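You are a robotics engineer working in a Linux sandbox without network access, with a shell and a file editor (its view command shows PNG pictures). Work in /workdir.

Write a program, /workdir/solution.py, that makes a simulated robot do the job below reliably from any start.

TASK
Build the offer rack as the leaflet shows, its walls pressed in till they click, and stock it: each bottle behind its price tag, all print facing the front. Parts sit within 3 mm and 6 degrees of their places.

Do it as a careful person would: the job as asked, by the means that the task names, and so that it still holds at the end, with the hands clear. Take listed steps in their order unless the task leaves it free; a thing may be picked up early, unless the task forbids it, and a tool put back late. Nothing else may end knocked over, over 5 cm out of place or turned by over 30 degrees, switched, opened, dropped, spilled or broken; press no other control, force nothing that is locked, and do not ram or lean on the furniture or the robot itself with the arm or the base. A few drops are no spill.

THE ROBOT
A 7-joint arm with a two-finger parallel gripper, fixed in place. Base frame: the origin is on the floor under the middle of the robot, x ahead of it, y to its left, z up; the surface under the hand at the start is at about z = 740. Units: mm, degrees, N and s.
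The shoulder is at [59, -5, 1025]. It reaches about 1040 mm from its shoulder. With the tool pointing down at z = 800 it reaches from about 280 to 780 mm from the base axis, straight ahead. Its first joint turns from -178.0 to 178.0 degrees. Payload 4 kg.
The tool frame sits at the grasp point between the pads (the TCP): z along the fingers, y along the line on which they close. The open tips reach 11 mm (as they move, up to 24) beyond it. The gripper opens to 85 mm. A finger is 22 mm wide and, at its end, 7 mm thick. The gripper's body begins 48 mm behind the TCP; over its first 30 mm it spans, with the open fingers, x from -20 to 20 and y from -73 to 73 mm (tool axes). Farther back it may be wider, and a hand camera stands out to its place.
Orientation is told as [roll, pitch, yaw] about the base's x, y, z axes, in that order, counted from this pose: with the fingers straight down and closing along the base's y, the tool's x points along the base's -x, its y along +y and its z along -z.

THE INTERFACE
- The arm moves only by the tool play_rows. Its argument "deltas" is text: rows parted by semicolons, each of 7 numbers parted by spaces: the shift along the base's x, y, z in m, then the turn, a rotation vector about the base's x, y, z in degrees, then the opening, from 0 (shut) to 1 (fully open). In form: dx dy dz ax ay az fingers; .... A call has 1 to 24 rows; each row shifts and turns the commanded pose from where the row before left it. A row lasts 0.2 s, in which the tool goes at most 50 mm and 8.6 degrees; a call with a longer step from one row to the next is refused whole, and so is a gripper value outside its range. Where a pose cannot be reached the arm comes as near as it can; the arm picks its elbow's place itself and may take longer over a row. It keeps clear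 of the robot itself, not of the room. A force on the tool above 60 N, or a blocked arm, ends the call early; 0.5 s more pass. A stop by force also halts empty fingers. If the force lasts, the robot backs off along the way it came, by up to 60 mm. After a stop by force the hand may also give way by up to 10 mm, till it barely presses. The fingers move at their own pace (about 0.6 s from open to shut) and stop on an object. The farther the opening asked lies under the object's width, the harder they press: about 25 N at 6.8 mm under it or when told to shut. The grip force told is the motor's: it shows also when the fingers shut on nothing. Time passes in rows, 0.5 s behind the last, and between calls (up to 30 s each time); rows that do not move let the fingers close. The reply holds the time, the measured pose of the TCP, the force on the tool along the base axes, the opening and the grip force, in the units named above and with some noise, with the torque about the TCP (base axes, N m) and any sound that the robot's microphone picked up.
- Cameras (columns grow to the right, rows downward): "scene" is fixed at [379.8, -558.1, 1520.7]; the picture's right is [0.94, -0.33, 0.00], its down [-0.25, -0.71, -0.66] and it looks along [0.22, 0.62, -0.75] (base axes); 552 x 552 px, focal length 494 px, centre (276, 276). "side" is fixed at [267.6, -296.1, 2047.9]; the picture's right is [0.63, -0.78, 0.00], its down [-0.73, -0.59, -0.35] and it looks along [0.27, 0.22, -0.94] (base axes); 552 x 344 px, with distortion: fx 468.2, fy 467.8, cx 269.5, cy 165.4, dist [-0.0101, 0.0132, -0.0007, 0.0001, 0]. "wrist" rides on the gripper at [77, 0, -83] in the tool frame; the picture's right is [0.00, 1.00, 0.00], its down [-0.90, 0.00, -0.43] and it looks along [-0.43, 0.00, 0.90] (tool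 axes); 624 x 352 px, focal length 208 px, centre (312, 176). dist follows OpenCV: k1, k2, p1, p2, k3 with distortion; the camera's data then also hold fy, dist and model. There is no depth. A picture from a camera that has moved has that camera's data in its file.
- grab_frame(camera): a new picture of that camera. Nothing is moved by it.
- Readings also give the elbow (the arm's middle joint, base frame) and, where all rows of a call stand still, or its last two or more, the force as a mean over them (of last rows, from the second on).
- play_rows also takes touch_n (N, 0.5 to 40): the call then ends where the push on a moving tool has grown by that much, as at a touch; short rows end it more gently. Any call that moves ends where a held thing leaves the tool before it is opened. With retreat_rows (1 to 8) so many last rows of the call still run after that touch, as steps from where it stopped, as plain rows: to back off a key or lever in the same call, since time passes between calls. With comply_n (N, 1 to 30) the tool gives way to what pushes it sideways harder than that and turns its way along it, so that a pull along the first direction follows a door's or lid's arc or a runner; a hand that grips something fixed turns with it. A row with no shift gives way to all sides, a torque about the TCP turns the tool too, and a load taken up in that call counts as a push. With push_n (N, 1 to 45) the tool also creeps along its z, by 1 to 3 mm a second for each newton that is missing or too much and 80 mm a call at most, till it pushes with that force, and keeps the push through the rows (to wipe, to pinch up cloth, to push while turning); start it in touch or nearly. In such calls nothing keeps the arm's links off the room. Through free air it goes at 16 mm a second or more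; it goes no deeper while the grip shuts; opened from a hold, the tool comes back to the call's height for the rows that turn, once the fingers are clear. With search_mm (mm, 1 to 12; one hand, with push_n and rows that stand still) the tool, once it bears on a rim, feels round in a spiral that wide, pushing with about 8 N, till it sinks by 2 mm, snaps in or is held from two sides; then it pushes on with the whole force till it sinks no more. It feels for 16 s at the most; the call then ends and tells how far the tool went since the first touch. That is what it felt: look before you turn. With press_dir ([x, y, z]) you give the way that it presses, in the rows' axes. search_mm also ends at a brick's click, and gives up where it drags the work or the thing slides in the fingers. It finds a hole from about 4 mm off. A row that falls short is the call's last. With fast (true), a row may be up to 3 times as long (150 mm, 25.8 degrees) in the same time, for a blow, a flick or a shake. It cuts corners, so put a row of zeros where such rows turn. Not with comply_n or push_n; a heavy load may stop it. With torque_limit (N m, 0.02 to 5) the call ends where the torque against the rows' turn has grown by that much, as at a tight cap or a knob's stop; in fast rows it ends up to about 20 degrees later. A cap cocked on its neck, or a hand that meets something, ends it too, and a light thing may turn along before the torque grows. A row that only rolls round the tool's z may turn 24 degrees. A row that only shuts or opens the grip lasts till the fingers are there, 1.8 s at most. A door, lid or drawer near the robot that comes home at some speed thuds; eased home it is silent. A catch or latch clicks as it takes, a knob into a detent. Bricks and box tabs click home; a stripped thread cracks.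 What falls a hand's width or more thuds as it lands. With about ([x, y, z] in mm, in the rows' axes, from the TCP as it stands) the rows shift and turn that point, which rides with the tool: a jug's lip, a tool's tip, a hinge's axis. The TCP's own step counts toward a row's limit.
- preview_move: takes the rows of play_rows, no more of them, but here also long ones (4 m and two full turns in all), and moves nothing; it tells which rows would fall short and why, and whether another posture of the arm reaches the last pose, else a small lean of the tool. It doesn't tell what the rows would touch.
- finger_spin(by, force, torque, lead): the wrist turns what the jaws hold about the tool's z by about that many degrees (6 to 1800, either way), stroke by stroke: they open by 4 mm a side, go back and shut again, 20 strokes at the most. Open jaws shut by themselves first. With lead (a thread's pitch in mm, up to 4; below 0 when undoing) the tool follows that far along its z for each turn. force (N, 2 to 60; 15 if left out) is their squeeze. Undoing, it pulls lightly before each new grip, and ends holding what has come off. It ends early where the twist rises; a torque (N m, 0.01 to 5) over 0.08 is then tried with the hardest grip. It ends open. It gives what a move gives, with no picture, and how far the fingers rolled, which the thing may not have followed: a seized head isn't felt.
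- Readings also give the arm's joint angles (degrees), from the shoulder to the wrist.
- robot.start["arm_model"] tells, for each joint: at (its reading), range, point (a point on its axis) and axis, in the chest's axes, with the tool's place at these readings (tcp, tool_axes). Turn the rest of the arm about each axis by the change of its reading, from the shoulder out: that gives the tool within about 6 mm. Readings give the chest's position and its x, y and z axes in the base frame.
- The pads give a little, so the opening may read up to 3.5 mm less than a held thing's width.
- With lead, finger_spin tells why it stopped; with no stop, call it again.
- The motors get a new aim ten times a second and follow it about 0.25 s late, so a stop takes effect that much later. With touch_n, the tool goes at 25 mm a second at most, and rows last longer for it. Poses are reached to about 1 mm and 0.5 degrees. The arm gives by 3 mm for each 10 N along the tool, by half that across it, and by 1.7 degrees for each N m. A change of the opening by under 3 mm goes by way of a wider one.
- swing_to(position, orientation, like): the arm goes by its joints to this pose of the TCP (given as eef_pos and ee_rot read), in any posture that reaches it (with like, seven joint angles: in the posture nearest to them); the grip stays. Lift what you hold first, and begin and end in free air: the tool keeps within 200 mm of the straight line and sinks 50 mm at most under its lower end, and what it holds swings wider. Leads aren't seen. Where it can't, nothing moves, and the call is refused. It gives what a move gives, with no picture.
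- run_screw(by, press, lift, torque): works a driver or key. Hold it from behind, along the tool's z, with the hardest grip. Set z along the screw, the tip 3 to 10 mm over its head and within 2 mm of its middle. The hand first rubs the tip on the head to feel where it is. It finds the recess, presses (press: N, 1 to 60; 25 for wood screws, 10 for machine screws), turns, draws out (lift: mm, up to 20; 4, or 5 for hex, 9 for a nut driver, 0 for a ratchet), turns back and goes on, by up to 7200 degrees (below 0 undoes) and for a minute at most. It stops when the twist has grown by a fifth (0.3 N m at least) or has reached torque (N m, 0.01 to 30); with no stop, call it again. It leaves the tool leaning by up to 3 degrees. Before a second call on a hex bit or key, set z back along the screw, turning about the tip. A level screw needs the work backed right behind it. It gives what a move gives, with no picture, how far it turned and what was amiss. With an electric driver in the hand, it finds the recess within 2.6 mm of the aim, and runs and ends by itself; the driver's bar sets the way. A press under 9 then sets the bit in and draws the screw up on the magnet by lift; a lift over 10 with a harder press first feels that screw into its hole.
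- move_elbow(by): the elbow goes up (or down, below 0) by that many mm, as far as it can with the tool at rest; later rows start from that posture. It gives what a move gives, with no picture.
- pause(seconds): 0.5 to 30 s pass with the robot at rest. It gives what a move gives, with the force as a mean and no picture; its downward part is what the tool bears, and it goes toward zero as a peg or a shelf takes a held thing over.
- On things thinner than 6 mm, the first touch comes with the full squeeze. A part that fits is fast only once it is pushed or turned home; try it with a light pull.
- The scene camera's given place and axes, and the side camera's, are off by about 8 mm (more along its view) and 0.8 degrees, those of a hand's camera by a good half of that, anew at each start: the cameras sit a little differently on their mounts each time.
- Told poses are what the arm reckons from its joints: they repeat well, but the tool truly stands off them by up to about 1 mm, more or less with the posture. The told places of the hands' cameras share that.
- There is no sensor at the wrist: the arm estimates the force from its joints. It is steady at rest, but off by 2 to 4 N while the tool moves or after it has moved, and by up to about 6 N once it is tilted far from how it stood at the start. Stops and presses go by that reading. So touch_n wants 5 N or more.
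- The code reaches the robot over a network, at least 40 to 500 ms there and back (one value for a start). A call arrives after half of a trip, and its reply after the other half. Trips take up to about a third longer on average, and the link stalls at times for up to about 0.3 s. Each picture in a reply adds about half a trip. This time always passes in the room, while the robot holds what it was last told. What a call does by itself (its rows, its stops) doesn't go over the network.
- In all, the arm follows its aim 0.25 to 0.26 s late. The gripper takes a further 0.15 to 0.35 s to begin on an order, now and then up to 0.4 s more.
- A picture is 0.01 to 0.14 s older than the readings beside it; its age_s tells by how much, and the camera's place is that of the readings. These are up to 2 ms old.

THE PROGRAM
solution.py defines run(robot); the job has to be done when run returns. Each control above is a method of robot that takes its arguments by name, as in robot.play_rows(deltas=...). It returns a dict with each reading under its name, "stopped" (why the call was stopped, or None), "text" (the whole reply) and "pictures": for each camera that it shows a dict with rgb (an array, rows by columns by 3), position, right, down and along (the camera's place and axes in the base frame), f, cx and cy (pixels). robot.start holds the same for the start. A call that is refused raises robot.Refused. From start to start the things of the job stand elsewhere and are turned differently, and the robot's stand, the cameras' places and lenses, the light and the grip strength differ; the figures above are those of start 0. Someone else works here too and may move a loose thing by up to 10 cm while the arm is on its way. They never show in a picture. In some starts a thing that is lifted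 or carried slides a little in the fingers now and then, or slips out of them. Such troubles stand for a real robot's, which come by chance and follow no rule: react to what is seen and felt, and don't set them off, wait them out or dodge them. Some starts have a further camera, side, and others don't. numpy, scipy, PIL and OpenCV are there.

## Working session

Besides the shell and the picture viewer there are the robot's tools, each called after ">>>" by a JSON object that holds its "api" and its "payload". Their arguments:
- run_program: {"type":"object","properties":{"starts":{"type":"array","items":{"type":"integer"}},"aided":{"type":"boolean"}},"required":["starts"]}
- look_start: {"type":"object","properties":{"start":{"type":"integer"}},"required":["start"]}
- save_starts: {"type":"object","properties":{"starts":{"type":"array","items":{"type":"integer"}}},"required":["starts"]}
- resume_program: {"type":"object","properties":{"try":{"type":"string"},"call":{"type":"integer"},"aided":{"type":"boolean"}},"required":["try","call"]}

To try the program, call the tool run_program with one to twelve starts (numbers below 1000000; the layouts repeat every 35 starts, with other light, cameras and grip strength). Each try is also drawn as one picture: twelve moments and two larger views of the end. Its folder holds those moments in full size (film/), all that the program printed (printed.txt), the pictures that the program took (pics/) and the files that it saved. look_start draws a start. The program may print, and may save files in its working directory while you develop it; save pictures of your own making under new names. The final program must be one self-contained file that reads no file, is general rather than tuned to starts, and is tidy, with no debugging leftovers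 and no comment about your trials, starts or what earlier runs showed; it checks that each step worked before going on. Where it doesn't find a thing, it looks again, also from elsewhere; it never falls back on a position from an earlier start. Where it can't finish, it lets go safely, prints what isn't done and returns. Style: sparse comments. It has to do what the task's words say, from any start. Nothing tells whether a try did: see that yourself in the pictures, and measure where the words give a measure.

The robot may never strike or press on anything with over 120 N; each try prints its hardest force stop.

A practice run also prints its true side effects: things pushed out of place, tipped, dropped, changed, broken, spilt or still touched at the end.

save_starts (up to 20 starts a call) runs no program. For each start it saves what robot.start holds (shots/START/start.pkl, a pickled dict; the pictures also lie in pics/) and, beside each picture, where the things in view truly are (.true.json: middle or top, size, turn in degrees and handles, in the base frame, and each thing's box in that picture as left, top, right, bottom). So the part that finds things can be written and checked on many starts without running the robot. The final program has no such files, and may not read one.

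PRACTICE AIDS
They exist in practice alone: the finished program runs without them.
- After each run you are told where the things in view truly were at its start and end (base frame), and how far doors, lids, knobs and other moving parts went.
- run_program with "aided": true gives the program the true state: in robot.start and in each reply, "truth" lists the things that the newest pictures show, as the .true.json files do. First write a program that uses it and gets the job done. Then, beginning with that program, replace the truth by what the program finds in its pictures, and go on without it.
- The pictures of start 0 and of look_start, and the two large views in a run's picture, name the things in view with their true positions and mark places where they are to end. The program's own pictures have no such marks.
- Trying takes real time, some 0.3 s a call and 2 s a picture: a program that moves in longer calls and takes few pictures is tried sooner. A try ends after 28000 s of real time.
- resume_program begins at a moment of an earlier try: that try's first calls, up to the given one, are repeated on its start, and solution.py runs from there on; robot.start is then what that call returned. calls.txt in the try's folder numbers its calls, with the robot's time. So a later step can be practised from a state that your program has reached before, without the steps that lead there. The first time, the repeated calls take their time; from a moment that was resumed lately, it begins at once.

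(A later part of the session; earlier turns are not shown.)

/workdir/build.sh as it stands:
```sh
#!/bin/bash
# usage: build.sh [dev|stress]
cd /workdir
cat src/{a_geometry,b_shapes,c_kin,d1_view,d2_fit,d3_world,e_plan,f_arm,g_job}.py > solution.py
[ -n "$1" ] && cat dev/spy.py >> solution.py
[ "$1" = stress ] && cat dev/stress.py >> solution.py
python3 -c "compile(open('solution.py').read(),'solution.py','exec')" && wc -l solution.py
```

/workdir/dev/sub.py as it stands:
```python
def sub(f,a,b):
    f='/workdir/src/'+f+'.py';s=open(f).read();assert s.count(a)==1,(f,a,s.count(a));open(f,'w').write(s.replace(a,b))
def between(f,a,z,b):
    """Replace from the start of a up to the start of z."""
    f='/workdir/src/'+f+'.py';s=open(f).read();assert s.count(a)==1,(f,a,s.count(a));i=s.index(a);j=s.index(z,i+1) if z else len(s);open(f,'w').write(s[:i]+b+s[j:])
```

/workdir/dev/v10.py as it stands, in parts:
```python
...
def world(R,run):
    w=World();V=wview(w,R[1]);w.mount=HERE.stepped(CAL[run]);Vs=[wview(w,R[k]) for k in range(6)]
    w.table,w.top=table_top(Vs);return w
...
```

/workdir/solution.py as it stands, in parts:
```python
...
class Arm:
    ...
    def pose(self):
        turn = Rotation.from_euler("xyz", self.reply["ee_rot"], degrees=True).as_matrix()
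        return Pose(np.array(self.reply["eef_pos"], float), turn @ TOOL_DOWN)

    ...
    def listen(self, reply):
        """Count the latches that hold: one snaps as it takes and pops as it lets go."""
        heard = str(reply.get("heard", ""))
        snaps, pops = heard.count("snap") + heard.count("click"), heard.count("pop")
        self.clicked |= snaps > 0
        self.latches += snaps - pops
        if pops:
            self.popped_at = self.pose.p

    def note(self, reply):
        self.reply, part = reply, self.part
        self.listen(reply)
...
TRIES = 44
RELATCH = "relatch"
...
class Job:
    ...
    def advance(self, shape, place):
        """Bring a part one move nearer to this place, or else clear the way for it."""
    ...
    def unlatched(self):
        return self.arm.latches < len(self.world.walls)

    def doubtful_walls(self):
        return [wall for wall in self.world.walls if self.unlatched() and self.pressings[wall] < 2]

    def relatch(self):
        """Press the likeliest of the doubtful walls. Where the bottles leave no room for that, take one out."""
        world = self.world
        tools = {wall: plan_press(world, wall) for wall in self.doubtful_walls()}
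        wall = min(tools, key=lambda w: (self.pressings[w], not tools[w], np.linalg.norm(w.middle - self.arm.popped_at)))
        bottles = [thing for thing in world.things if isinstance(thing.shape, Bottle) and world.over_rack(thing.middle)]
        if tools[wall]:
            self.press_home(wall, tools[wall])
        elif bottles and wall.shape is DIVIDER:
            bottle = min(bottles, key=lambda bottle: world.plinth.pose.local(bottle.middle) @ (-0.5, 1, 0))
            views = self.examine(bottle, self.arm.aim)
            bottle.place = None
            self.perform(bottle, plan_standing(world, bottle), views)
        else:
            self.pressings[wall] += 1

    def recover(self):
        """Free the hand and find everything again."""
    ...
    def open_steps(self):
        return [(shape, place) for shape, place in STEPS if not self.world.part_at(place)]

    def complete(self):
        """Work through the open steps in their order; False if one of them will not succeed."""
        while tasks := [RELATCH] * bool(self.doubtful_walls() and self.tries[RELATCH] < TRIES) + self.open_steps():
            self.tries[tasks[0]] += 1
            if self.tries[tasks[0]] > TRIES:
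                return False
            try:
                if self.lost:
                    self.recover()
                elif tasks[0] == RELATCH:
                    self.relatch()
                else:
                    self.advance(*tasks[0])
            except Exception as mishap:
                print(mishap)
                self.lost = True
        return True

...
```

>>> {"api": "run_program", "payload": {"starts": [400,401,402,403,408,409], "aided": true}}

```text
start 400: the program ran to its end; ended at 1455 s after 594 calls; force stops 0; side effects: none; picture: runs/035_start400/film.png
truly, at the start (base frame, mm): rack plinth middle [586.0, 305.0, 751.0], turned 10.0 degrees; brown price tag middle [484.0, -20.0, 758.0], turned -115.0 degrees; small iron bottle middle [574.0, 122.0, 782.0], turned -51.0 degrees; small iron bottle middle [725.0, -10.0, 782.0], turned 4.0 degrees; purple price tag middle [510.0, 109.0, 758.0], turned -70.0 degrees; small lutein bottle middle [579.0, 38.0, 782.0], turned 41.0 degrees; small lutein bottle middle [668.0, 144.0, 782.0], turned -2.0 degrees; grey divider middle [591.0, 450.0, 768.0], turned -106.0 degrees; grey divider middle [578.0, 499.0, 768.0], turned -93.0 degrees; grey divider middle [558.0, 600.0, 768.0], turned -116.0 degrees; blue front fence middle [751.0, 184.0, 762.0], turned 117.0 degrees; red header board middle [824.0, 429.0, 834.0], turned -100.0 degrees
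truly, at the end (base frame, mm): rack plinth middle [585.0, 304.0, 751.0], turned 9.0 degrees; brown price tag middle [567.0, 231.0, 770.0], turned 9.0 degrees; small iron bottle middle [550.0, 333.0, 805.0], turned 9.0 degrees; small iron bottle middle [558.0, 281.0, 805.0], turned 9.0 degrees; purple price tag middle [625.0, 240.0, 770.0], turned 9.0 degrees; small lutein bottle middle [608.0, 342.0, 805.0], turned 9.0 degrees; small lutein bottle middle [617.0, 289.0, 805.0], turned 9.0 degrees; grey divider middle [526.0, 302.0, 780.0], turned 9.0 degrees; grey divider middle [584.0, 311.0, 780.0], turned 9.0 degrees; grey divider middle [642.0, 321.0, 780.0], turned 9.0 degrees; blue front fence middle [593.0, 257.0, 774.0], turned 9.0 degrees; red header board middle [575.0, 366.0, 846.0], turned 9.0 degrees
{2: 11}
the lutein price tag slipped out of the fingers
pressed front fence 0.0 4 5
pressed divider 58.999999999999886 4 5
pressed header board -1.1368683772161603e-13 4 5
pressed divider -59.0 4 5
pressed divider -1.1368683772161603e-13 5 5
The rack is built and stocked.
offs 0.3/0 0.3/0 0.8/0 1.4/0 1.1/0 0.6/0 walls 0.7 real 1558 cpu 320 pics 114

start 401: the program ran to its end; ended at 1205 s after 510 calls; force stops 0; side effects: none; picture: runs/035_start401/film.png
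truly, at the start (base frame, mm): rack plinth middle [739.0, 227.0, 751.0], turned -101.0 degrees; brown price tag middle [496.0, -73.0, 758.0], turned -64.0 degrees; small iron bottle middle [581.0, 26.0, 782.0], turned 89.0 degrees; small iron bottle middle [770.0, -97.0, 782.0], turned -134.0 degrees; purple price tag middle [451.0, 95.0, 758.0], turned 101.0 degrees; small lutein bottle middle [653.0, -116.0, 782.0], turned -87.0 degrees; small lutein bottle middle [739.0, 16.0, 782.0], turned -112.0 degrees; grey divider middle [502.0, 334.0, 768.0], turned -87.0 degrees; grey divider middle [572.0, 379.0, 768.0], turned -88.0 degrees; grey divider middle [482.0, 480.0, 768.0], turned -114.0 degrees; blue front fence middle [537.0, 149.0, 762.0], turned -92.0 degrees; red header board middle [705.0, 431.0, 834.0], turned -71.0 degrees; short post middle [584.0, -290.0, 784.0], turned -90.0 degrees; brass bearing middle [494.0, -290.0, 745.0], turned 90.0 degrees; long post middle [669.0, -290.0, 809.0], turned -90.0 degrees; orange turntable middle [529.0, -425.0, 759.0], turned -90.0 degrees
truly, at the end (base frame, mm): rack plinth middle [738.0, 226.0, 751.0], turned -100.0 degrees; brown price tag middle [675.0, 266.0, 770.0], turned -100.0 degrees; small iron bottle middle [724.0, 259.0, 805.0], turned -99.0 degrees; small iron bottle middle [778.0, 249.0, 805.0], turned -96.0 degrees; purple price tag middle [665.0, 209.0, 770.0], turned -100.0 degrees; small lutein bottle middle [714.0, 200.0, 805.0], turned -98.0 degrees; small lutein bottle middle [767.0, 192.0, 805.0], turned -100.0 degrees; grey divider middle [735.0, 166.0, 780.0], turned 80.0 degrees; grey divider middle [755.0, 283.0, 780.0], turned 80.0 degrees; grey divider middle [745.0, 224.0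, 780.0], turned 80.0 degrees; blue front fence middle [690.0, 234.0, 774.0], turned 80.0 degrees; red header board middle [800.0, 215.0, 846.0], turned -100.0 degrees
{0: 0}
pressed header board 0.0 1 1
the front fence slipped out of the fingers
the front fence slipped out of the fingers
The rack is built and stocked.
offs 1.1/0 0.3/0 1.0/4 0.8/1 1.2/0 0.7/2 walls 0.8 real 1130 cpu 147 pics 107

start 402: the program ran to its end; ended at 1091 s after 406 calls; force stops 0; side effects: none; picture: runs/035_start402/film.png
truly, at the start (base frame, mm): rack plinth middle [406.0, 161.0, 751.0], turned 105.0 degrees; brown price tag middle [322.0, -113.0, 758.0], turned 46.0 degrees; small iron bottle middle [404.0, 11.0, 782.0], turned 40.0 degrees; small iron bottle middle [652.0, -37.0, 782.0], turned -149.0 degrees; purple price tag middle [335.0, 17.0, 758.0], turned -76.0 degrees; small lutein bottle middle [525.0, -90.0, 782.0], turned -136.0 degrees; small lutein bottle middle [566.0, 103.0, 782.0], turned -98.0 degrees; grey divider middle [368.0, 360.0, 768.0], turned -87.0 degrees; grey divider middle [403.0, 307.0, 768.0], turned -94.0 degrees; grey divider middle [441.0, 487.0, 768.0], turned -75.0 degrees; blue front fence middle [544.0, 387.0, 762.0], turned -91.0 degrees; red header board middle [627.0, 288.0, 834.0], turned -57.0 degrees
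truly, at the end (base frame, mm): rack plinth middle [405.0, 161.0, 751.0], turned 105.0 degrees; brown price tag middle [480.0, 150.0, 770.0], turned 105.0 degrees; small iron bottle middle [380.0, 123.0, 805.0], turned 106.0 degrees; small iron bottle middle [432.0, 137.0, 805.0], turned 104.0 degrees; purple price tag middle [465.0, 207.0, 770.0], turned 105.0 degrees; small lutein bottle middle [365.0, 179.0, 805.0], turned 105.0 degrees; small lutein bottle middle [416.0, 193.0, 805.0], turned 106.0 degrees; grey divider middle [383.0, 216.0, 780.0], turned -75.0 degrees; grey divider middle [414.0, 102.0, 780.0], turned -75.0 degrees; grey divider middle [398.0, 159.0, 780.0], turned -75.0 degrees; blue front fence middle [452.0, 173.0, 774.0], turned 105.0 degrees; red header board middle [345.0, 144.0, 846.0], turned 105.0 degrees
{1: 11}
The rack is built and stocked.
offs 0.7/0 0.9/0 1.0/1 0.9/-1 1.9/0 1.6/1 walls 1.5 real 1191 cpu 282 pics 85

start 403: the program ran to its end; ended at 918 s after 412 calls; force stops 0; side effects: none; picture: runs/035_start403/film.png
truly, at the start (base frame, mm): rack plinth middle [642.0, 239.0, 751.0], turned -122.0 degrees; brown price tag middle [490.0, 14.0, 758.0], turned -81.0 degrees; small iron bottle middle [606.0, 66.0, 782.0], turned -69.0 degrees; small iron bottle middle [690.0, -23.0, 782.0], turned -127.0 degrees; purple price tag middle [459.0, 184.0, 758.0], turned 133.0 degrees; small lutein bottle middle [608.0, -73.0, 782.0], turned -104.0 degrees; small lutein bottle middle [686.0, 82.0, 782.0], turned -82.0 degrees; grey divider middle [561.0, 389.0, 768.0], turned -82.0 degrees; grey divider middle [583.0, 462.0, 768.0], turned -72.0 degrees; grey divider middle [638.0, 569.0,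 768.0], turned -97.0 degrees; blue front fence middle [438.0, 452.0, 762.0], turned 78.0 degrees; red header board middle [696.0, 454.0, 834.0], turned -62.0 degrees; leaflet middle [911.0, 288.0, 873.0], turned -93.0 degrees
truly, at the end (base frame, mm): rack plinth middle [643.0, 239.0, 751.0], turned -122.0 degrees; brown price tag middle [599.0, 301.0, 770.0], turned -122.0 degrees; small iron bottle middle [642.0, 275.0, 805.0], turned -121.0 degrees; small iron bottle middle [688.0, 246.0, 805.0], turned -121.0 degrees; purple price tag middle [568.0, 250.0, 770.0], turned -122.0 degrees; small lutein bottle middle [657.0, 197.0, 805.0], turned -122.0 degrees; small lutein bottle middle [611.0, 224.0, 805.0], turned -122.0 degrees; grey divider middle [649.0, 235.0, 780.0], turned -122.0 degrees; grey divider middle [680.0, 285.0, 780.0], turned -122.0 degrees; grey divider middle [618.0, 185.0, 780.0], turned -122.0 degrees; blue front fence middle [602.0, 264.0, 774.0], turned 58.0 degrees; red header board middle [696.0, 206.0, 846.0], turned -122.0 degrees
{4: 11}
pressed divider 59.00000000000006 5 5
The rack is built and stocked.
offs 1.0/0 0.9/0 0.6/1 0.8/1 1.4/0 0.6/0 walls 1.1 real 951 cpu 133 pics 80

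start 408: the program ran to its end; ended at 1783 s after 609 calls; force stops 0; side effects: none; picture: runs/035_start408/film.png
truly, at the start (base frame, mm): rack plinth middle [549.0, 171.0, 751.0], turned 87.0 degrees; brown price tag middle [293.0, -74.0, 758.0], turned -104.0 degrees; small iron bottle middle [422.0, -34.0, 782.0], turned 72.0 degrees; small iron bottle middle [536.0, -130.0, 782.0], turned -122.0 degrees; purple price tag middle [339.0, -70.0, 758.0], turned -89.0 degrees; small lutein bottle middle [416.0, -120.0, 782.0], turned -147.0 degrees; small lutein bottle middle [637.0, 24.0, 782.0], turned -113.0 degrees; grey divider middle [362.0, 283.0, 768.0], turned -108.0 degrees; grey divider middle [365.0, 365.0, 768.0], turned -82.0 degrees; grey divider middle [341.0, 421.0, 768.0], turned -98.0 degrees; blue front fence middle [500.0, 341.0, 762.0], turned -78.0 degrees; red header board middle [575.0, 351.0, 834.0], turned -107.0 degrees
truly, at the end (base frame, mm): rack plinth middle [548.0, 170.0, 751.0], turned 87.0 degrees; brown price tag middle [615.0, 136.0, 770.0], turned 87.0 degrees; small iron bottle middle [511.0, 142.0, 805.0], turned 87.0 degrees; small iron bottle middle [565.0, 140.0, 805.0], turned 87.0 degrees; purple price tag middle [618.0, 195.0, 770.0], turned 87.0 degrees; small lutein bottle middle [515.0, 201.0, 805.0], turned 87.0 degrees; small lutein bottle middle [569.0, 198.0, 805.0], turned 85.0 degrees; grey divider middle [544.0, 230.0, 780.0], turned 87.0 degrees; grey divider middle [537.0, 112.0, 780.0], turned -93.0 degrees; grey divider middle [541.0, 171.0, 780.0], turned 87.0 degrees; blue front fence middle [596.0, 167.0, 774.0], turned -93.0 degrees; red header board middle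 [485.0, 174.0, 846.0], turned 87.0 degrees
{0: 11}
the header board slipped out of the fingers
the lutein price tag slipped out of the fingers
the lutein price tag slipped out of the fingers
The rack is built and stocked.
offs 1.1/0 1.1/0 1.2/0 1.2/0 0.6/0 0.7/-2 walls 0.8 real 1645 cpu 231 pics 124

start 409: the program ran to its end; ended at 1193 s after 519 calls; force stops 0; side effects: none; picture: runs/035_start409/film.png
truly, at the start (base frame, mm): rack plinth middle [559.0, 349.0, 751.0], turned 21.0 degrees; brown price tag middle [479.0, 24.0, 758.0], turned -61.0 degrees; small iron bottle middle [516.0, 159.0, 782.0], turned -69.0 degrees; small iron bottle middle [765.0, 185.0, 782.0], turned -40.0 degrees; purple price tag middle [582.0, 185.0, 758.0], turned -84.0 degrees; small lutein bottle middle [560.0, 41.0, 782.0], turned -99.0 degrees; small lutein bottle middle [659.0, 141.0, 782.0], turned -100.0 degrees; grey divider middle [431.0, 484.0, 768.0], turned -93.0 degrees; grey divider middle [474.0, 527.0, 768.0], turned -91.0 degrees; grey divider middle [431.0, 582.0, 768.0], turned -92.0 degrees; blue front fence middle [738.0, 601.0, 762.0], turned 174.0 degrees; red header board middle [727.0, 500.0, 834.0], turned -70.0 degrees
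truly, at the end (base frame, mm): rack plinth middle [558.0, 350.0, 751.0], turned 21.0 degrees; brown price tag middle [554.0, 275.0, 770.0], turned 21.0 degrees; small iron bottle middle [537.0, 323.0, 805.0], turned 21.0 degrees; small iron bottle middle [519.0, 370.0, 805.0], turned 21.0 degrees; purple price tag middle [610.0, 296.0, 770.0], turned 21.0 degrees; small lutein bottle middle [591.0, 343.0, 805.0], turned 21.0 degrees; small lutein bottle middle [574.0, 391.0, 805.0], turned 20.0 degrees; grey divider middle [500.0, 336.0, 780.0], turned 20.0 degrees; grey divider middle [611.0, 378.0, 780.0], turned 21.0 degrees; grey divider middle [555.0, 357.0, 780.0], turned 21.0 degrees; blue front fence middle [575.0, 305.0, 774.0], turned -159.0 degrees; red header board middle [536.0, 409.0, 846.0], turned 21.0 degrees; short post middle [534.0, -140.0, 784.0], turned -90.0 degrees; brass bearing middle [444.0, -140.0, 745.0], turned 90.0 degrees; long post middle [619.0, -140.0, 809.0], turned -90.0 degrees
{2: 0, 3: 9}
the header board slipped out of the fingers
pressed divider 0.0 3 3
pressed divider -59.0 5 5
The rack is built and stocked.
offs 1.3/0 0.3/0 1.9/0 1.9/0 2.0/-1 1.7/0 walls 0.8 real 1217 cpu 179 pics 102
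```

```bash
cd /workdir && ./build.sh; for s in 400 401 402 403 408 409; do echo == $s; grep -n "snap\| pop\|UNLATCHED\|TOLD\|# pressed\|MISHAP\|ERROR" runs/035_start$s/log.txt | sed -e 's/q\[[^]]*\]//' | cut -c1-190; done
```

```text
2578 solution.py
== 400
82:43 t134.5 follow<approach<insert<insert<put {'touch_n': 7} [577.3, 367.2, 926.6] [0.0, -7.8, -170.4] F[-0.6, -1.3, 0.3] g2.7/37.3  snap stopped in row 5: touch; the commanded pose now lie
118:74 t196.6 press<insert<insert<put<perform {'push_n': 14, 'search_mm': 4} [611.0, 260.3, 797.2] [0.1, -18.3, -170.1] F[-0.8, 0.1, 1.6] g2.7/37.4  snap stopped in row 5: it sank and bears 
156:107 t286.6 press<insert<insert<put<perform {'push_n': 14, 'search_mm': 4} [589.6, 277.9, 802.0] [0.0, 26.2, -80.8] F[0.3, 1.1, 2.4] g4.0/39.2  snap stopped in row 5: it sank and bears ag
159:110 t290.7 follow<insert<put<perform<advance  [589.6, 278.0, 805.0] [0.0, 26.2, -80.8] F[0.2, 1.1, 1.3] g4.0/38.8  pop 
160:# UNLATCHED 2 3 2
197:142 t375.4 press<insert<insert<put<perform {'push_n': 14, 'search_mm': 4} [530.8, 272.5, 800.7] [0.0, -16.0, 99.3] F[1.4, 0.9, 2.3] g4.0/39.0  snap stopped in row 5: it sank and bears ag
235:175 t456.7 follow<approach<insert<insert<put {'touch_n': 7} [644.6, 306.3, 800.5] [-0.1, -8.1, 99.2] F[1.1, 1.9, 2.4] g4.0/39.0  snap stopped in row 5: touch; the commanded pose now lies
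306:# MISHAP in advance the lutein price tag slipped out of the fingers
608:# TOLD 2
620:# pressed front fence [0.0, -48.00000000000003, 12.0] latches 4
632:# pressed divider [58.999999999999886, 7.500000000000028, 12.0] latches 4
643:# pressed header board [-1.1368683772161603e-13, 63.50000000000003, 12.0] latches 4
654:# pressed divider [-59.0, 7.499999999999972, 12.0] latches 4
689:537 t1313.5 follow<approach<press_home<relatch {'touch_n': 5} [593.9, 301.1, 831.8] [-17.7, 0.4, -127.3] F[0.5, -1.4, 4.1] g0.0/33.4  snap stopped in row 7: touch; the commanded pose now
691:# pressed divider [-1.1368683772161603e-13, 7.500000000000028, 12.0] latches 5
== 401
79:45 t136.9 follow<approach<insert<insert<put {'touch_n': 7} [798.7, 204.6, 923.3] [0.0, 40.1, -100.9] F[-2.3, -0.5, 1.3] g2.8/37.1  snap stopped in row 5: touch; the commanded pose now lie
83:49 t142.6 follow<insert<put<perform<advance  [798.1, 204.5, 927.2] [0.1, 40.1, -100.8] F[-0.3, -1.3, 0.5] g2.8/36.5  pop 
84:# UNLATCHED 0 1 0
94:58 t158.9 follow<approach<press_home<relatch {'touch_n': 5} [793.6, 205.9, 963.6] [-13.2, 11.9, 169.3] F[0.3, -0.3, 2.5] g0.0/33.5  snap stopped in row 7: touch; the commanded pose now li
96:# pressed header board [0.0, 63.5, 12.0] latches 1
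120:# MISHAP in advance the front fence slipped out of the fingers
179:# MISHAP in advance the front fence slipped out of the fingers
280:192 t495.7 follow<approach<insert<insert<put {'touch_n': 7} [691.5, 234.7, 791.1] [-0.1, -0.1, -101.1] F[1.1, 0.4, 2.3] g2.8/36.8  snap stopped in row 5: touch; the commanded pose now li
313:220 t550.5 press<insert<insert<put<perform {'push_n': 14, 'search_mm': 4} [742.9, 225.9, 800.1] [0.0, -16.0, -10.9] F[1.4, -0.7, 1.7] g4.0/37.5  snap stopped in row 5: it sank and bears 
345:247 t616.1 follow<approach<insert<insert<put {'touch_n': 7} [742.8, 286.1, 799.8] [-0.1, -8.1, -10.7] F[-1.6, 1.0, -0.8] g4.0/37.5  snap stopped in row 5: touch; the commanded pose now l
379:276 t679.4 follow<approach<insert<insert<put {'touch_n': 7} [721.6, 170.1, 799.5] [-0.1, -8.0, -10.8] F[0.2, -1.4, 1.3] g4.0/37.2  snap stopped in row 5: touch; the commanded pose now li
== 402
110:56 t220.1 follow<approach<insert<insert<put {'touch_n': 7} [345.6, 144.3, 921.3] [0.1, 0.0, 104.6] F[-0.9, 0.7, 0.9] g2.9/36.8  snap stopped in row 5: touch; the commanded pose now lies 
145:86 t285.0 follow<approach<insert<insert<put {'touch_n': 7} [452.7, 173.2, 791.4] [0.0, -0.3, 104.9] F[-0.2, -0.2, -0.3] g2.9/36.7  snap stopped in row 5: touch; the commanded pose now li
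149:90 t289.7 follow<insert<put<perform<advance  [452.4, 172.8, 794.6] [0.0, -0.3, 104.8] F[0.8, 2.2, 0.0] g2.9/35.9  pop 
150:# UNLATCHED 1 2 1
183:118 t348.4 follow<approach<insert<insert<put {'touch_n': 7} [402.4, 159.9, 800.4] [-0.1, -16.0, -165.0] F[-0.6, 0.3, -1.1] g4.0/38.4  snap, snap stopped in row 5: touch; the commanded po
218:148 t411.4 follow<approach<insert<insert<put {'touch_n': 7} [427.3, 105.3, 799.9] [-0.1, -7.9, -165.4] F[-0.1, 1.2, 1.0] g4.0/37.5  snap stopped in row 5: touch; the commanded pose now l
252:177 t467.7 follow<approach<insert<insert<put {'touch_n': 7} [396.5, 219.3, 800.0] [0.1, -8.1, -165.2] F[-0.9, 0.9, 0.3] g4.0/37.6  snap stopped in row 5: touch; the commanded pose now li
499:# TOLD 1
== 403
77:42 t109.6 follow<approach<insert<insert<put {'touch_n': 7} [695.0, 202.8, 923.6] [-0.2, 8.0, -122.1] F[-2.8, 0.5, 0.3] g2.9/28.3  snap stopped in row 5: touch; the commanded pose now lies
111:71 t155.7 follow<approach<insert<insert<put {'touch_n': 7} [602.4, 264.4, 791.5] [0.0, 0.0, -121.9] F[-0.2, 0.6, -0.9] g2.9/27.6  snap stopped in row 5: touch; the commanded pose now lie
145:100 t217.7 follow<approach<insert<insert<put {'touch_n': 7} [645.5, 236.3, 800.9] [-0.1, -16.0, -31.8] F[-0.1, 0.4, 1.2] g4.0/29.0  snap stopped in row 5: touch; the commanded pose now l
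177:127 t268.4 follow<approach<insert<insert<put {'touch_n': 7} [668.2, 291.9, 800.1] [-0.1, -8.0, -31.9] F[0.7, -0.6, 0.0] g4.0/29.0  snap stopped in row 5: touch; the commanded pose now li
216:161 t339.7 follow<approach<insert<insert<put {'touch_n': 7} [589.9, 201.2, 801.5] [0.0, 31.7, 148.3] F[-0.6, 1.0, 1.3] g4.0/29.4  snap stopped in row 5: touch; the commanded pose now lie
220:165 t343.9 follow<insert<put<perform<advance  [590.4, 202.0, 807.6] [0.3, 31.8, 148.2] F[-3.4, -0.8, 0.6] g4.0/29.3  pop 
223:# UNLATCHED 4 5 4
476:# TOLD 4
484:378 t837.1 follow<approach<press_home<relatch {'touch_n': 5} [611.4, 184.1, 833.9] [9.1, -9.2, -77.6] F[-1.1, 0.5, 1.7] g0.0/26.6  snap stopped in row 7: touch; the commanded pose now li
486:# pressed divider [59.00000000000006, 7.499999999999943, 12.0] latches 5
== 408
72:# MISHAP in advance the header board slipped out of the fingers
130:74 t226.7 follow<approach<insert<insert<put {'touch_n': 7} [486.2, 174.8, 921.2] [0.0, 0.2, 86.6] F[1.1, 2.8, 1.0] g2.7/29.8  snap stopped in row 5: touch; the commanded pose now lies on
134:78 t232.4 follow<insert<put<perform<advance  [485.6, 173.2, 925.4] [0.0, -0.1, 86.5] F[-1.0, 0.2, -0.9] g2.7/29.9  pop 
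135:# UNLATCHED 0 1 0
169:107 t297.5 follow<approach<insert<insert<put {'touch_n': 7} [596.6, 167.1, 791.7] [0.0, 0.1, -93.3] F[-0.3, 0.7, 2.1] g2.7/28.9  snap stopped in row 5: touch; the commanded pose now lies
204:137 t380.7 follow<approach<insert<insert<put {'touch_n': 7} [546.0, 170.7, 801.3] [0.0, -16.0, 176.8] F[1.6, 0.2, -2.6] g4.0/30.8  snap, snap stopped in row 5: touch; the commanded pose 
239:167 t456.3 follow<approach<insert<insert<put {'touch_n': 7} [551.4, 111.2, 817.9] [0.0, -7.8, 176.9] F[3.4, 0.0, 0.6] g4.0/30.9  snap stopped in row 4: touch; the commanded pose now lies
272:195 t526.3 follow<approach<insert<insert<put {'touch_n': 7} [558.5, 228.7, 800.0] [-0.2, -8.2, 176.9] F[2.9, 0.8, 0.8] g4.0/30.8  snap stopped in row 5: touch; the commanded pose now lie
344:# MISHAP in advance the lutein price tag slipped out of the fingers
438:# MISHAP in advance the lutein price tag slipped out of the fingers
758:# TOLD 0
== 409
71:# MISHAP in advance the header board slipped out of the fingers
128:73 t210.4 follow<approach<insert<insert<put {'touch_n': 7} [531.2, 406.4, 923.3] [-0.1, -15.9, 20.7] F[1.8, -2.8, 0.7] g2.8/31.7  snap stopped in row 5: touch; the commanded pose now lie
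166:106 t287.2 press<insert<insert<put<perform {'push_n': 14, 'search_mm': 4} [557.0, 297.5, 794.4] [-0.1, 24.0, -159.3] F[0.3, 0.6, 2.1] g2.8/32.1  snap stopped in row 5: it sank and bears 
201:136 t363.8 follow<approach<insert<insert<put {'touch_n': 7} [557.8, 351.6, 800.7] [0.0, -15.9, 110.6] F[2.2, -3.7, 1.5] g4.0/33.3  snap stopped in row 5: touch; the commanded pose now li
206:141 t368.5 follow<insert<put<perform<advance  [557.2, 351.9, 806.5] [0.0, -15.8, 110.6] F[2.5, -2.8, -0.4] g4.0/32.9  pop 
208:# UNLATCHED 2 3 2
218:151 t380.0 follow<approach<press_home<relatch {'touch_n': 5} [556.2, 351.8, 833.4] [-0.1, -12.9, 110.6] F[-0.5, -2.5, 1.9] g0.0/29.8  snap stopped in row 7: touch; the commanded pose now
220:# pressed divider [0.0, 7.499999999999972, 12.0] latches 3
254:181 t454.4 press<insert<insert<put<perform {'push_n': 14, 'search_mm': 4} [505.9, 321.4, 799.8] [0.0, -7.9, 110.4] F[1.6, -2.1, 1.3] g4.0/32.9  snap stopped in row 5: it sank and bears a
257:184 t458.2 follow<insert<put<perform<advance  [505.9, 321.7, 800.7] [0.0, -8.0, 110.4] F[0.9, -0.1, 1.6] g4.0/32.5  pop 
258:# UNLATCHED 3 4 3
293:214 t526.8 press<insert<insert<put<perform {'push_n': 14, 'search_mm': 4} [615.9, 363.3, 800.0] [0.0, -8.0, 110.6] F[1.5, -2.0, 2.3] g4.0/32.8  snap stopped in row 5: it sank and bears a
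498:# TOLD 3
506:383 t879.1 follow<approach<press_home<relatch {'touch_n': 5} [497.5, 330.1, 833.5] [-9.2, -9.2, 156.2] F[0.4, -2.1, 1.3] g0.0/29.2  snap stopped in row 7: touch; the commanded pose now l
508:# pressed divider [-59.0, 7.499999999999972, 12.0] latches 5
```

```bash
cd /workdir && python3 - <<'EOF'
exec(open('/workdir/dev/sub.py').read())
sub('g_job','''        return [wall for wall in self.world.walls if self.unlatched() and self.pressings[wall] < 2]

    def relatch(self):
''','''        worth_trying = self.unlatched() and self.tries[RELATCH] < TRIES
        return [wall for wall in self.world.walls if worth_trying and self.pressings[wall] < 2]

    def relatch(self, walls):
''')
sub('g_job','''for wall in self.doubtful_walls()}''','''for wall in walls}''')
sub('g_job','''        """Work through the open steps in their order; False if one of them will not succeed."""
        while tasks := [RELATCH] * bool(self.doubtful_walls() and self.tries[RELATCH] < TRIES) + self.open_steps():
            self.tries[tasks[0]] += 1
            if self.tries[tasks[0]] > TRIES:
                return False
            try:
                if self.lost:
                    self.recover()
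                elif tasks[0] == RELATCH:
                    self.relatch()
                else:
                    self.advance(*tasks[0])
''','''        """Work through the open steps in their order, a loosened wall first; False if a step will not succeed."""
        while (walls := self.doubtful_walls()) or self.open_steps():
            task = RELATCH if walls else self.open_steps()[0]
            self.tries[task] += 1
            if self.tries[task] > TRIES:
                return False
            try:
                if self.lost:
                    self.recover()
                elif walls:
                    self.relatch(walls)
                else:
                    self.advance(*task)
''')
sub('f_arm','''            self.popped_at = self.pose.p

''','''            self.popped_at = self.pose.p
            print("a wall has popped out of its latch")

''')
EOF
./build.sh && diff dev/clean_031.py solution.py; awk 'length>130' solution.py | wc -l; python3 -m pyflakes solution.py 2>/dev/null | head; python3 -c "import solution"; md5sum solution.py; cp solution.py dev/clean_036.py
```

```text
2581 solution.py
1060a1061,1064
>     def walls(self):
>         return [thing for thing in self.seated if thing.shape.clicks]
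> 
>     @property
1270c1274
<         rack = [plinth] + [thing for thing in self.seated if thing.shape.clicks]
---
>         rack = [plinth] + self.walls
1701a1706,1717
> def plan_press(world, wall):
>     """The tool's pose, in the wall's frame, for bearing on its top edge with the shut fingertips; or None."""
>     near, best = nearby(world.obstacles(wall), wall.pose), (HOPELESS, None)
>     options = np.array(list(product((0, -6, 6, -18, 18), (0, -4, 4), (0, -13, 13, -30, 30), (0, -12, 12))))
>     for cost, (x, y, tilt, lean) in sorted(zip(((options / (15, 3, 20, 6)) ** 2).sum(1), options), key=FIRST):
>         for turn in range(0, 360, 45) if cost < best[0] else ():
>             R = rot(0, lean) @ rot(1, tilt) @ rot(2, turn) @ TOOL_DOWN
>             tool = Pose((x, y, wall.shape.height + 9 * abs(R[0, 2])) - tip_reach(0) * R[:, 2], R)
>             best = min(best, (cost + abs(R[1, 1]) + strain(wall.pose @ tool, 0, near, 30), tool), key=FIRST)
>     return best[1]
> 
> 
1801c1817
<             and hand_clearance(tool, 85, obstacles) > 22)
---
>             and all(hand_clearance(tool, gap, obstacles) > room for gap, room in ((85, 22), (45, 10), (0, 10))))
1991c2007
<         self.clicked = False
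---
>         self.clicked, self.latches, self.popped_at = False, 0, self.pose.p
2011a2028,2037
>     def listen(self, reply):
>         """Count the latches that hold: one snaps as it takes and pops as it lets go."""
>         heard = str(reply.get("heard", ""))
>         snaps, pops = heard.count("snap") + heard.count("click"), heard.count("pop")
>         self.clicked |= snaps > 0
>         self.latches += snaps - pops
>         if pops:
>             self.popped_at = self.pose.p
>             print("a wall has popped out of its latch")
> 
2014c2040
<         self.clicked |= any(word in str(reply.get("heard", "")) for word in ("snap", "click"))
---
>         self.listen(reply)
2157a2184
> RELATCH = "relatch"
2178a2206
>         self.pressings = Counter()
2186,2187c2214,2216
<         picture = self.robot.grab_frame(camera="wrist")["pictures"]["wrist"]
<         return self.world.view(picture, self.arm.pose, self.arm.opening)
---
>         reply = self.robot.grab_frame(camera="wrist")
>         self.arm.listen(reply)
>         return self.world.view(reply["pictures"]["wrist"], self.arm.pose, self.arm.opening)
2355a2385,2400
>     def press_home(self, wall, tool):
>         """Bear on a wall with the shut fingertips, in case it is the one that has come loose."""
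>         arm = self.arm
>         arm.grip(0)
>         self.travel((wall.pose @ tool).raised(30), wall.pose @ tool)
>         self.confirm([self.look()], self.world.plinth)
>         arm.go((wall.pose @ tool).raised(30))
>         self.pressings[wall] += 1
>         if -5 < arm.approach(wall.pose @ tool, (18, -8), 5) < FOOT:
>             for force in (14, 22):
>                 if self.unlatched():
>                     arm.press(force)
>         arm.withdraw(HOVER)
>         if not self.unlatched():
>             self.pressings.clear()
> 
2455a2501,2523
>     def unlatched(self):
>         return self.arm.latches < len(self.world.walls)
> 
>     def doubtful_walls(self):
>         worth_trying = self.unlatched() and self.tries[RELATCH] < TRIES
>         return [wall for wall in self.world.walls if worth_trying and self.pressings[wall] < 2]
> 
>     def relatch(self, walls):
>         """Press the likeliest of the doubtful walls. Where the bottles leave no room for that, take one out."""
>         world = self.world
>         tools = {wall: plan_press(world, wall) for wall in walls}
>         wall = min(tools, key=lambda w: (self.pressings[w], not tools[w], np.linalg.norm(w.middle - self.arm.popped_at)))
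>         bottles = [thing for thing in world.things if isinstance(thing.shape, Bottle) and world.over_rack(thing.middle)]
>         if tools[wall]:
>             self.press_home(wall, tools[wall])
>         elif bottles and wall.shape is DIVIDER:
>             bottle = min(bottles, key=lambda bottle: world.plinth.pose.local(bottle.middle) @ (-0.5, 1, 0))
>             views = self.examine(bottle, self.arm.aim)
>             bottle.place = None
>             self.perform(bottle, plan_standing(world, bottle), views)
>         else:
>             self.pressings[wall] += 1
> 
2470,2473c2538,2542
<         """Work through the open steps in their order; False if one of them will not succeed."""
<         while steps := self.open_steps():
<             self.tries[steps[0]] += 1
<             if self.tries[steps[0]] > TRIES:
---
>         """Work through the open steps in their order, a loosened wall first; False if a step will not succeed."""
>         while (walls := self.doubtful_walls()) or self.open_steps():
>             task = RELATCH if walls else self.open_steps()[0]
>             self.tries[task] += 1
>             if self.tries[task] > TRIES:
2476c2545,2550
<                 self.recover() if self.lost else self.advance(*steps[0])
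---
>                 if self.lost:
>                     self.recover()
>                 elif walls:
>                     self.relatch(walls)
>                 else:
>                     self.advance(*task)
2502c2576
<         missing = [shape.name for shape, _ in self.open_steps()]
---
>         missing = [shape.name for shape, _ in self.open_steps()] + ["a wall that has come unlatched"] * self.unlatched()
0
e37bccddbbd047d2c3b6a520e77ebb01  solution.py
```

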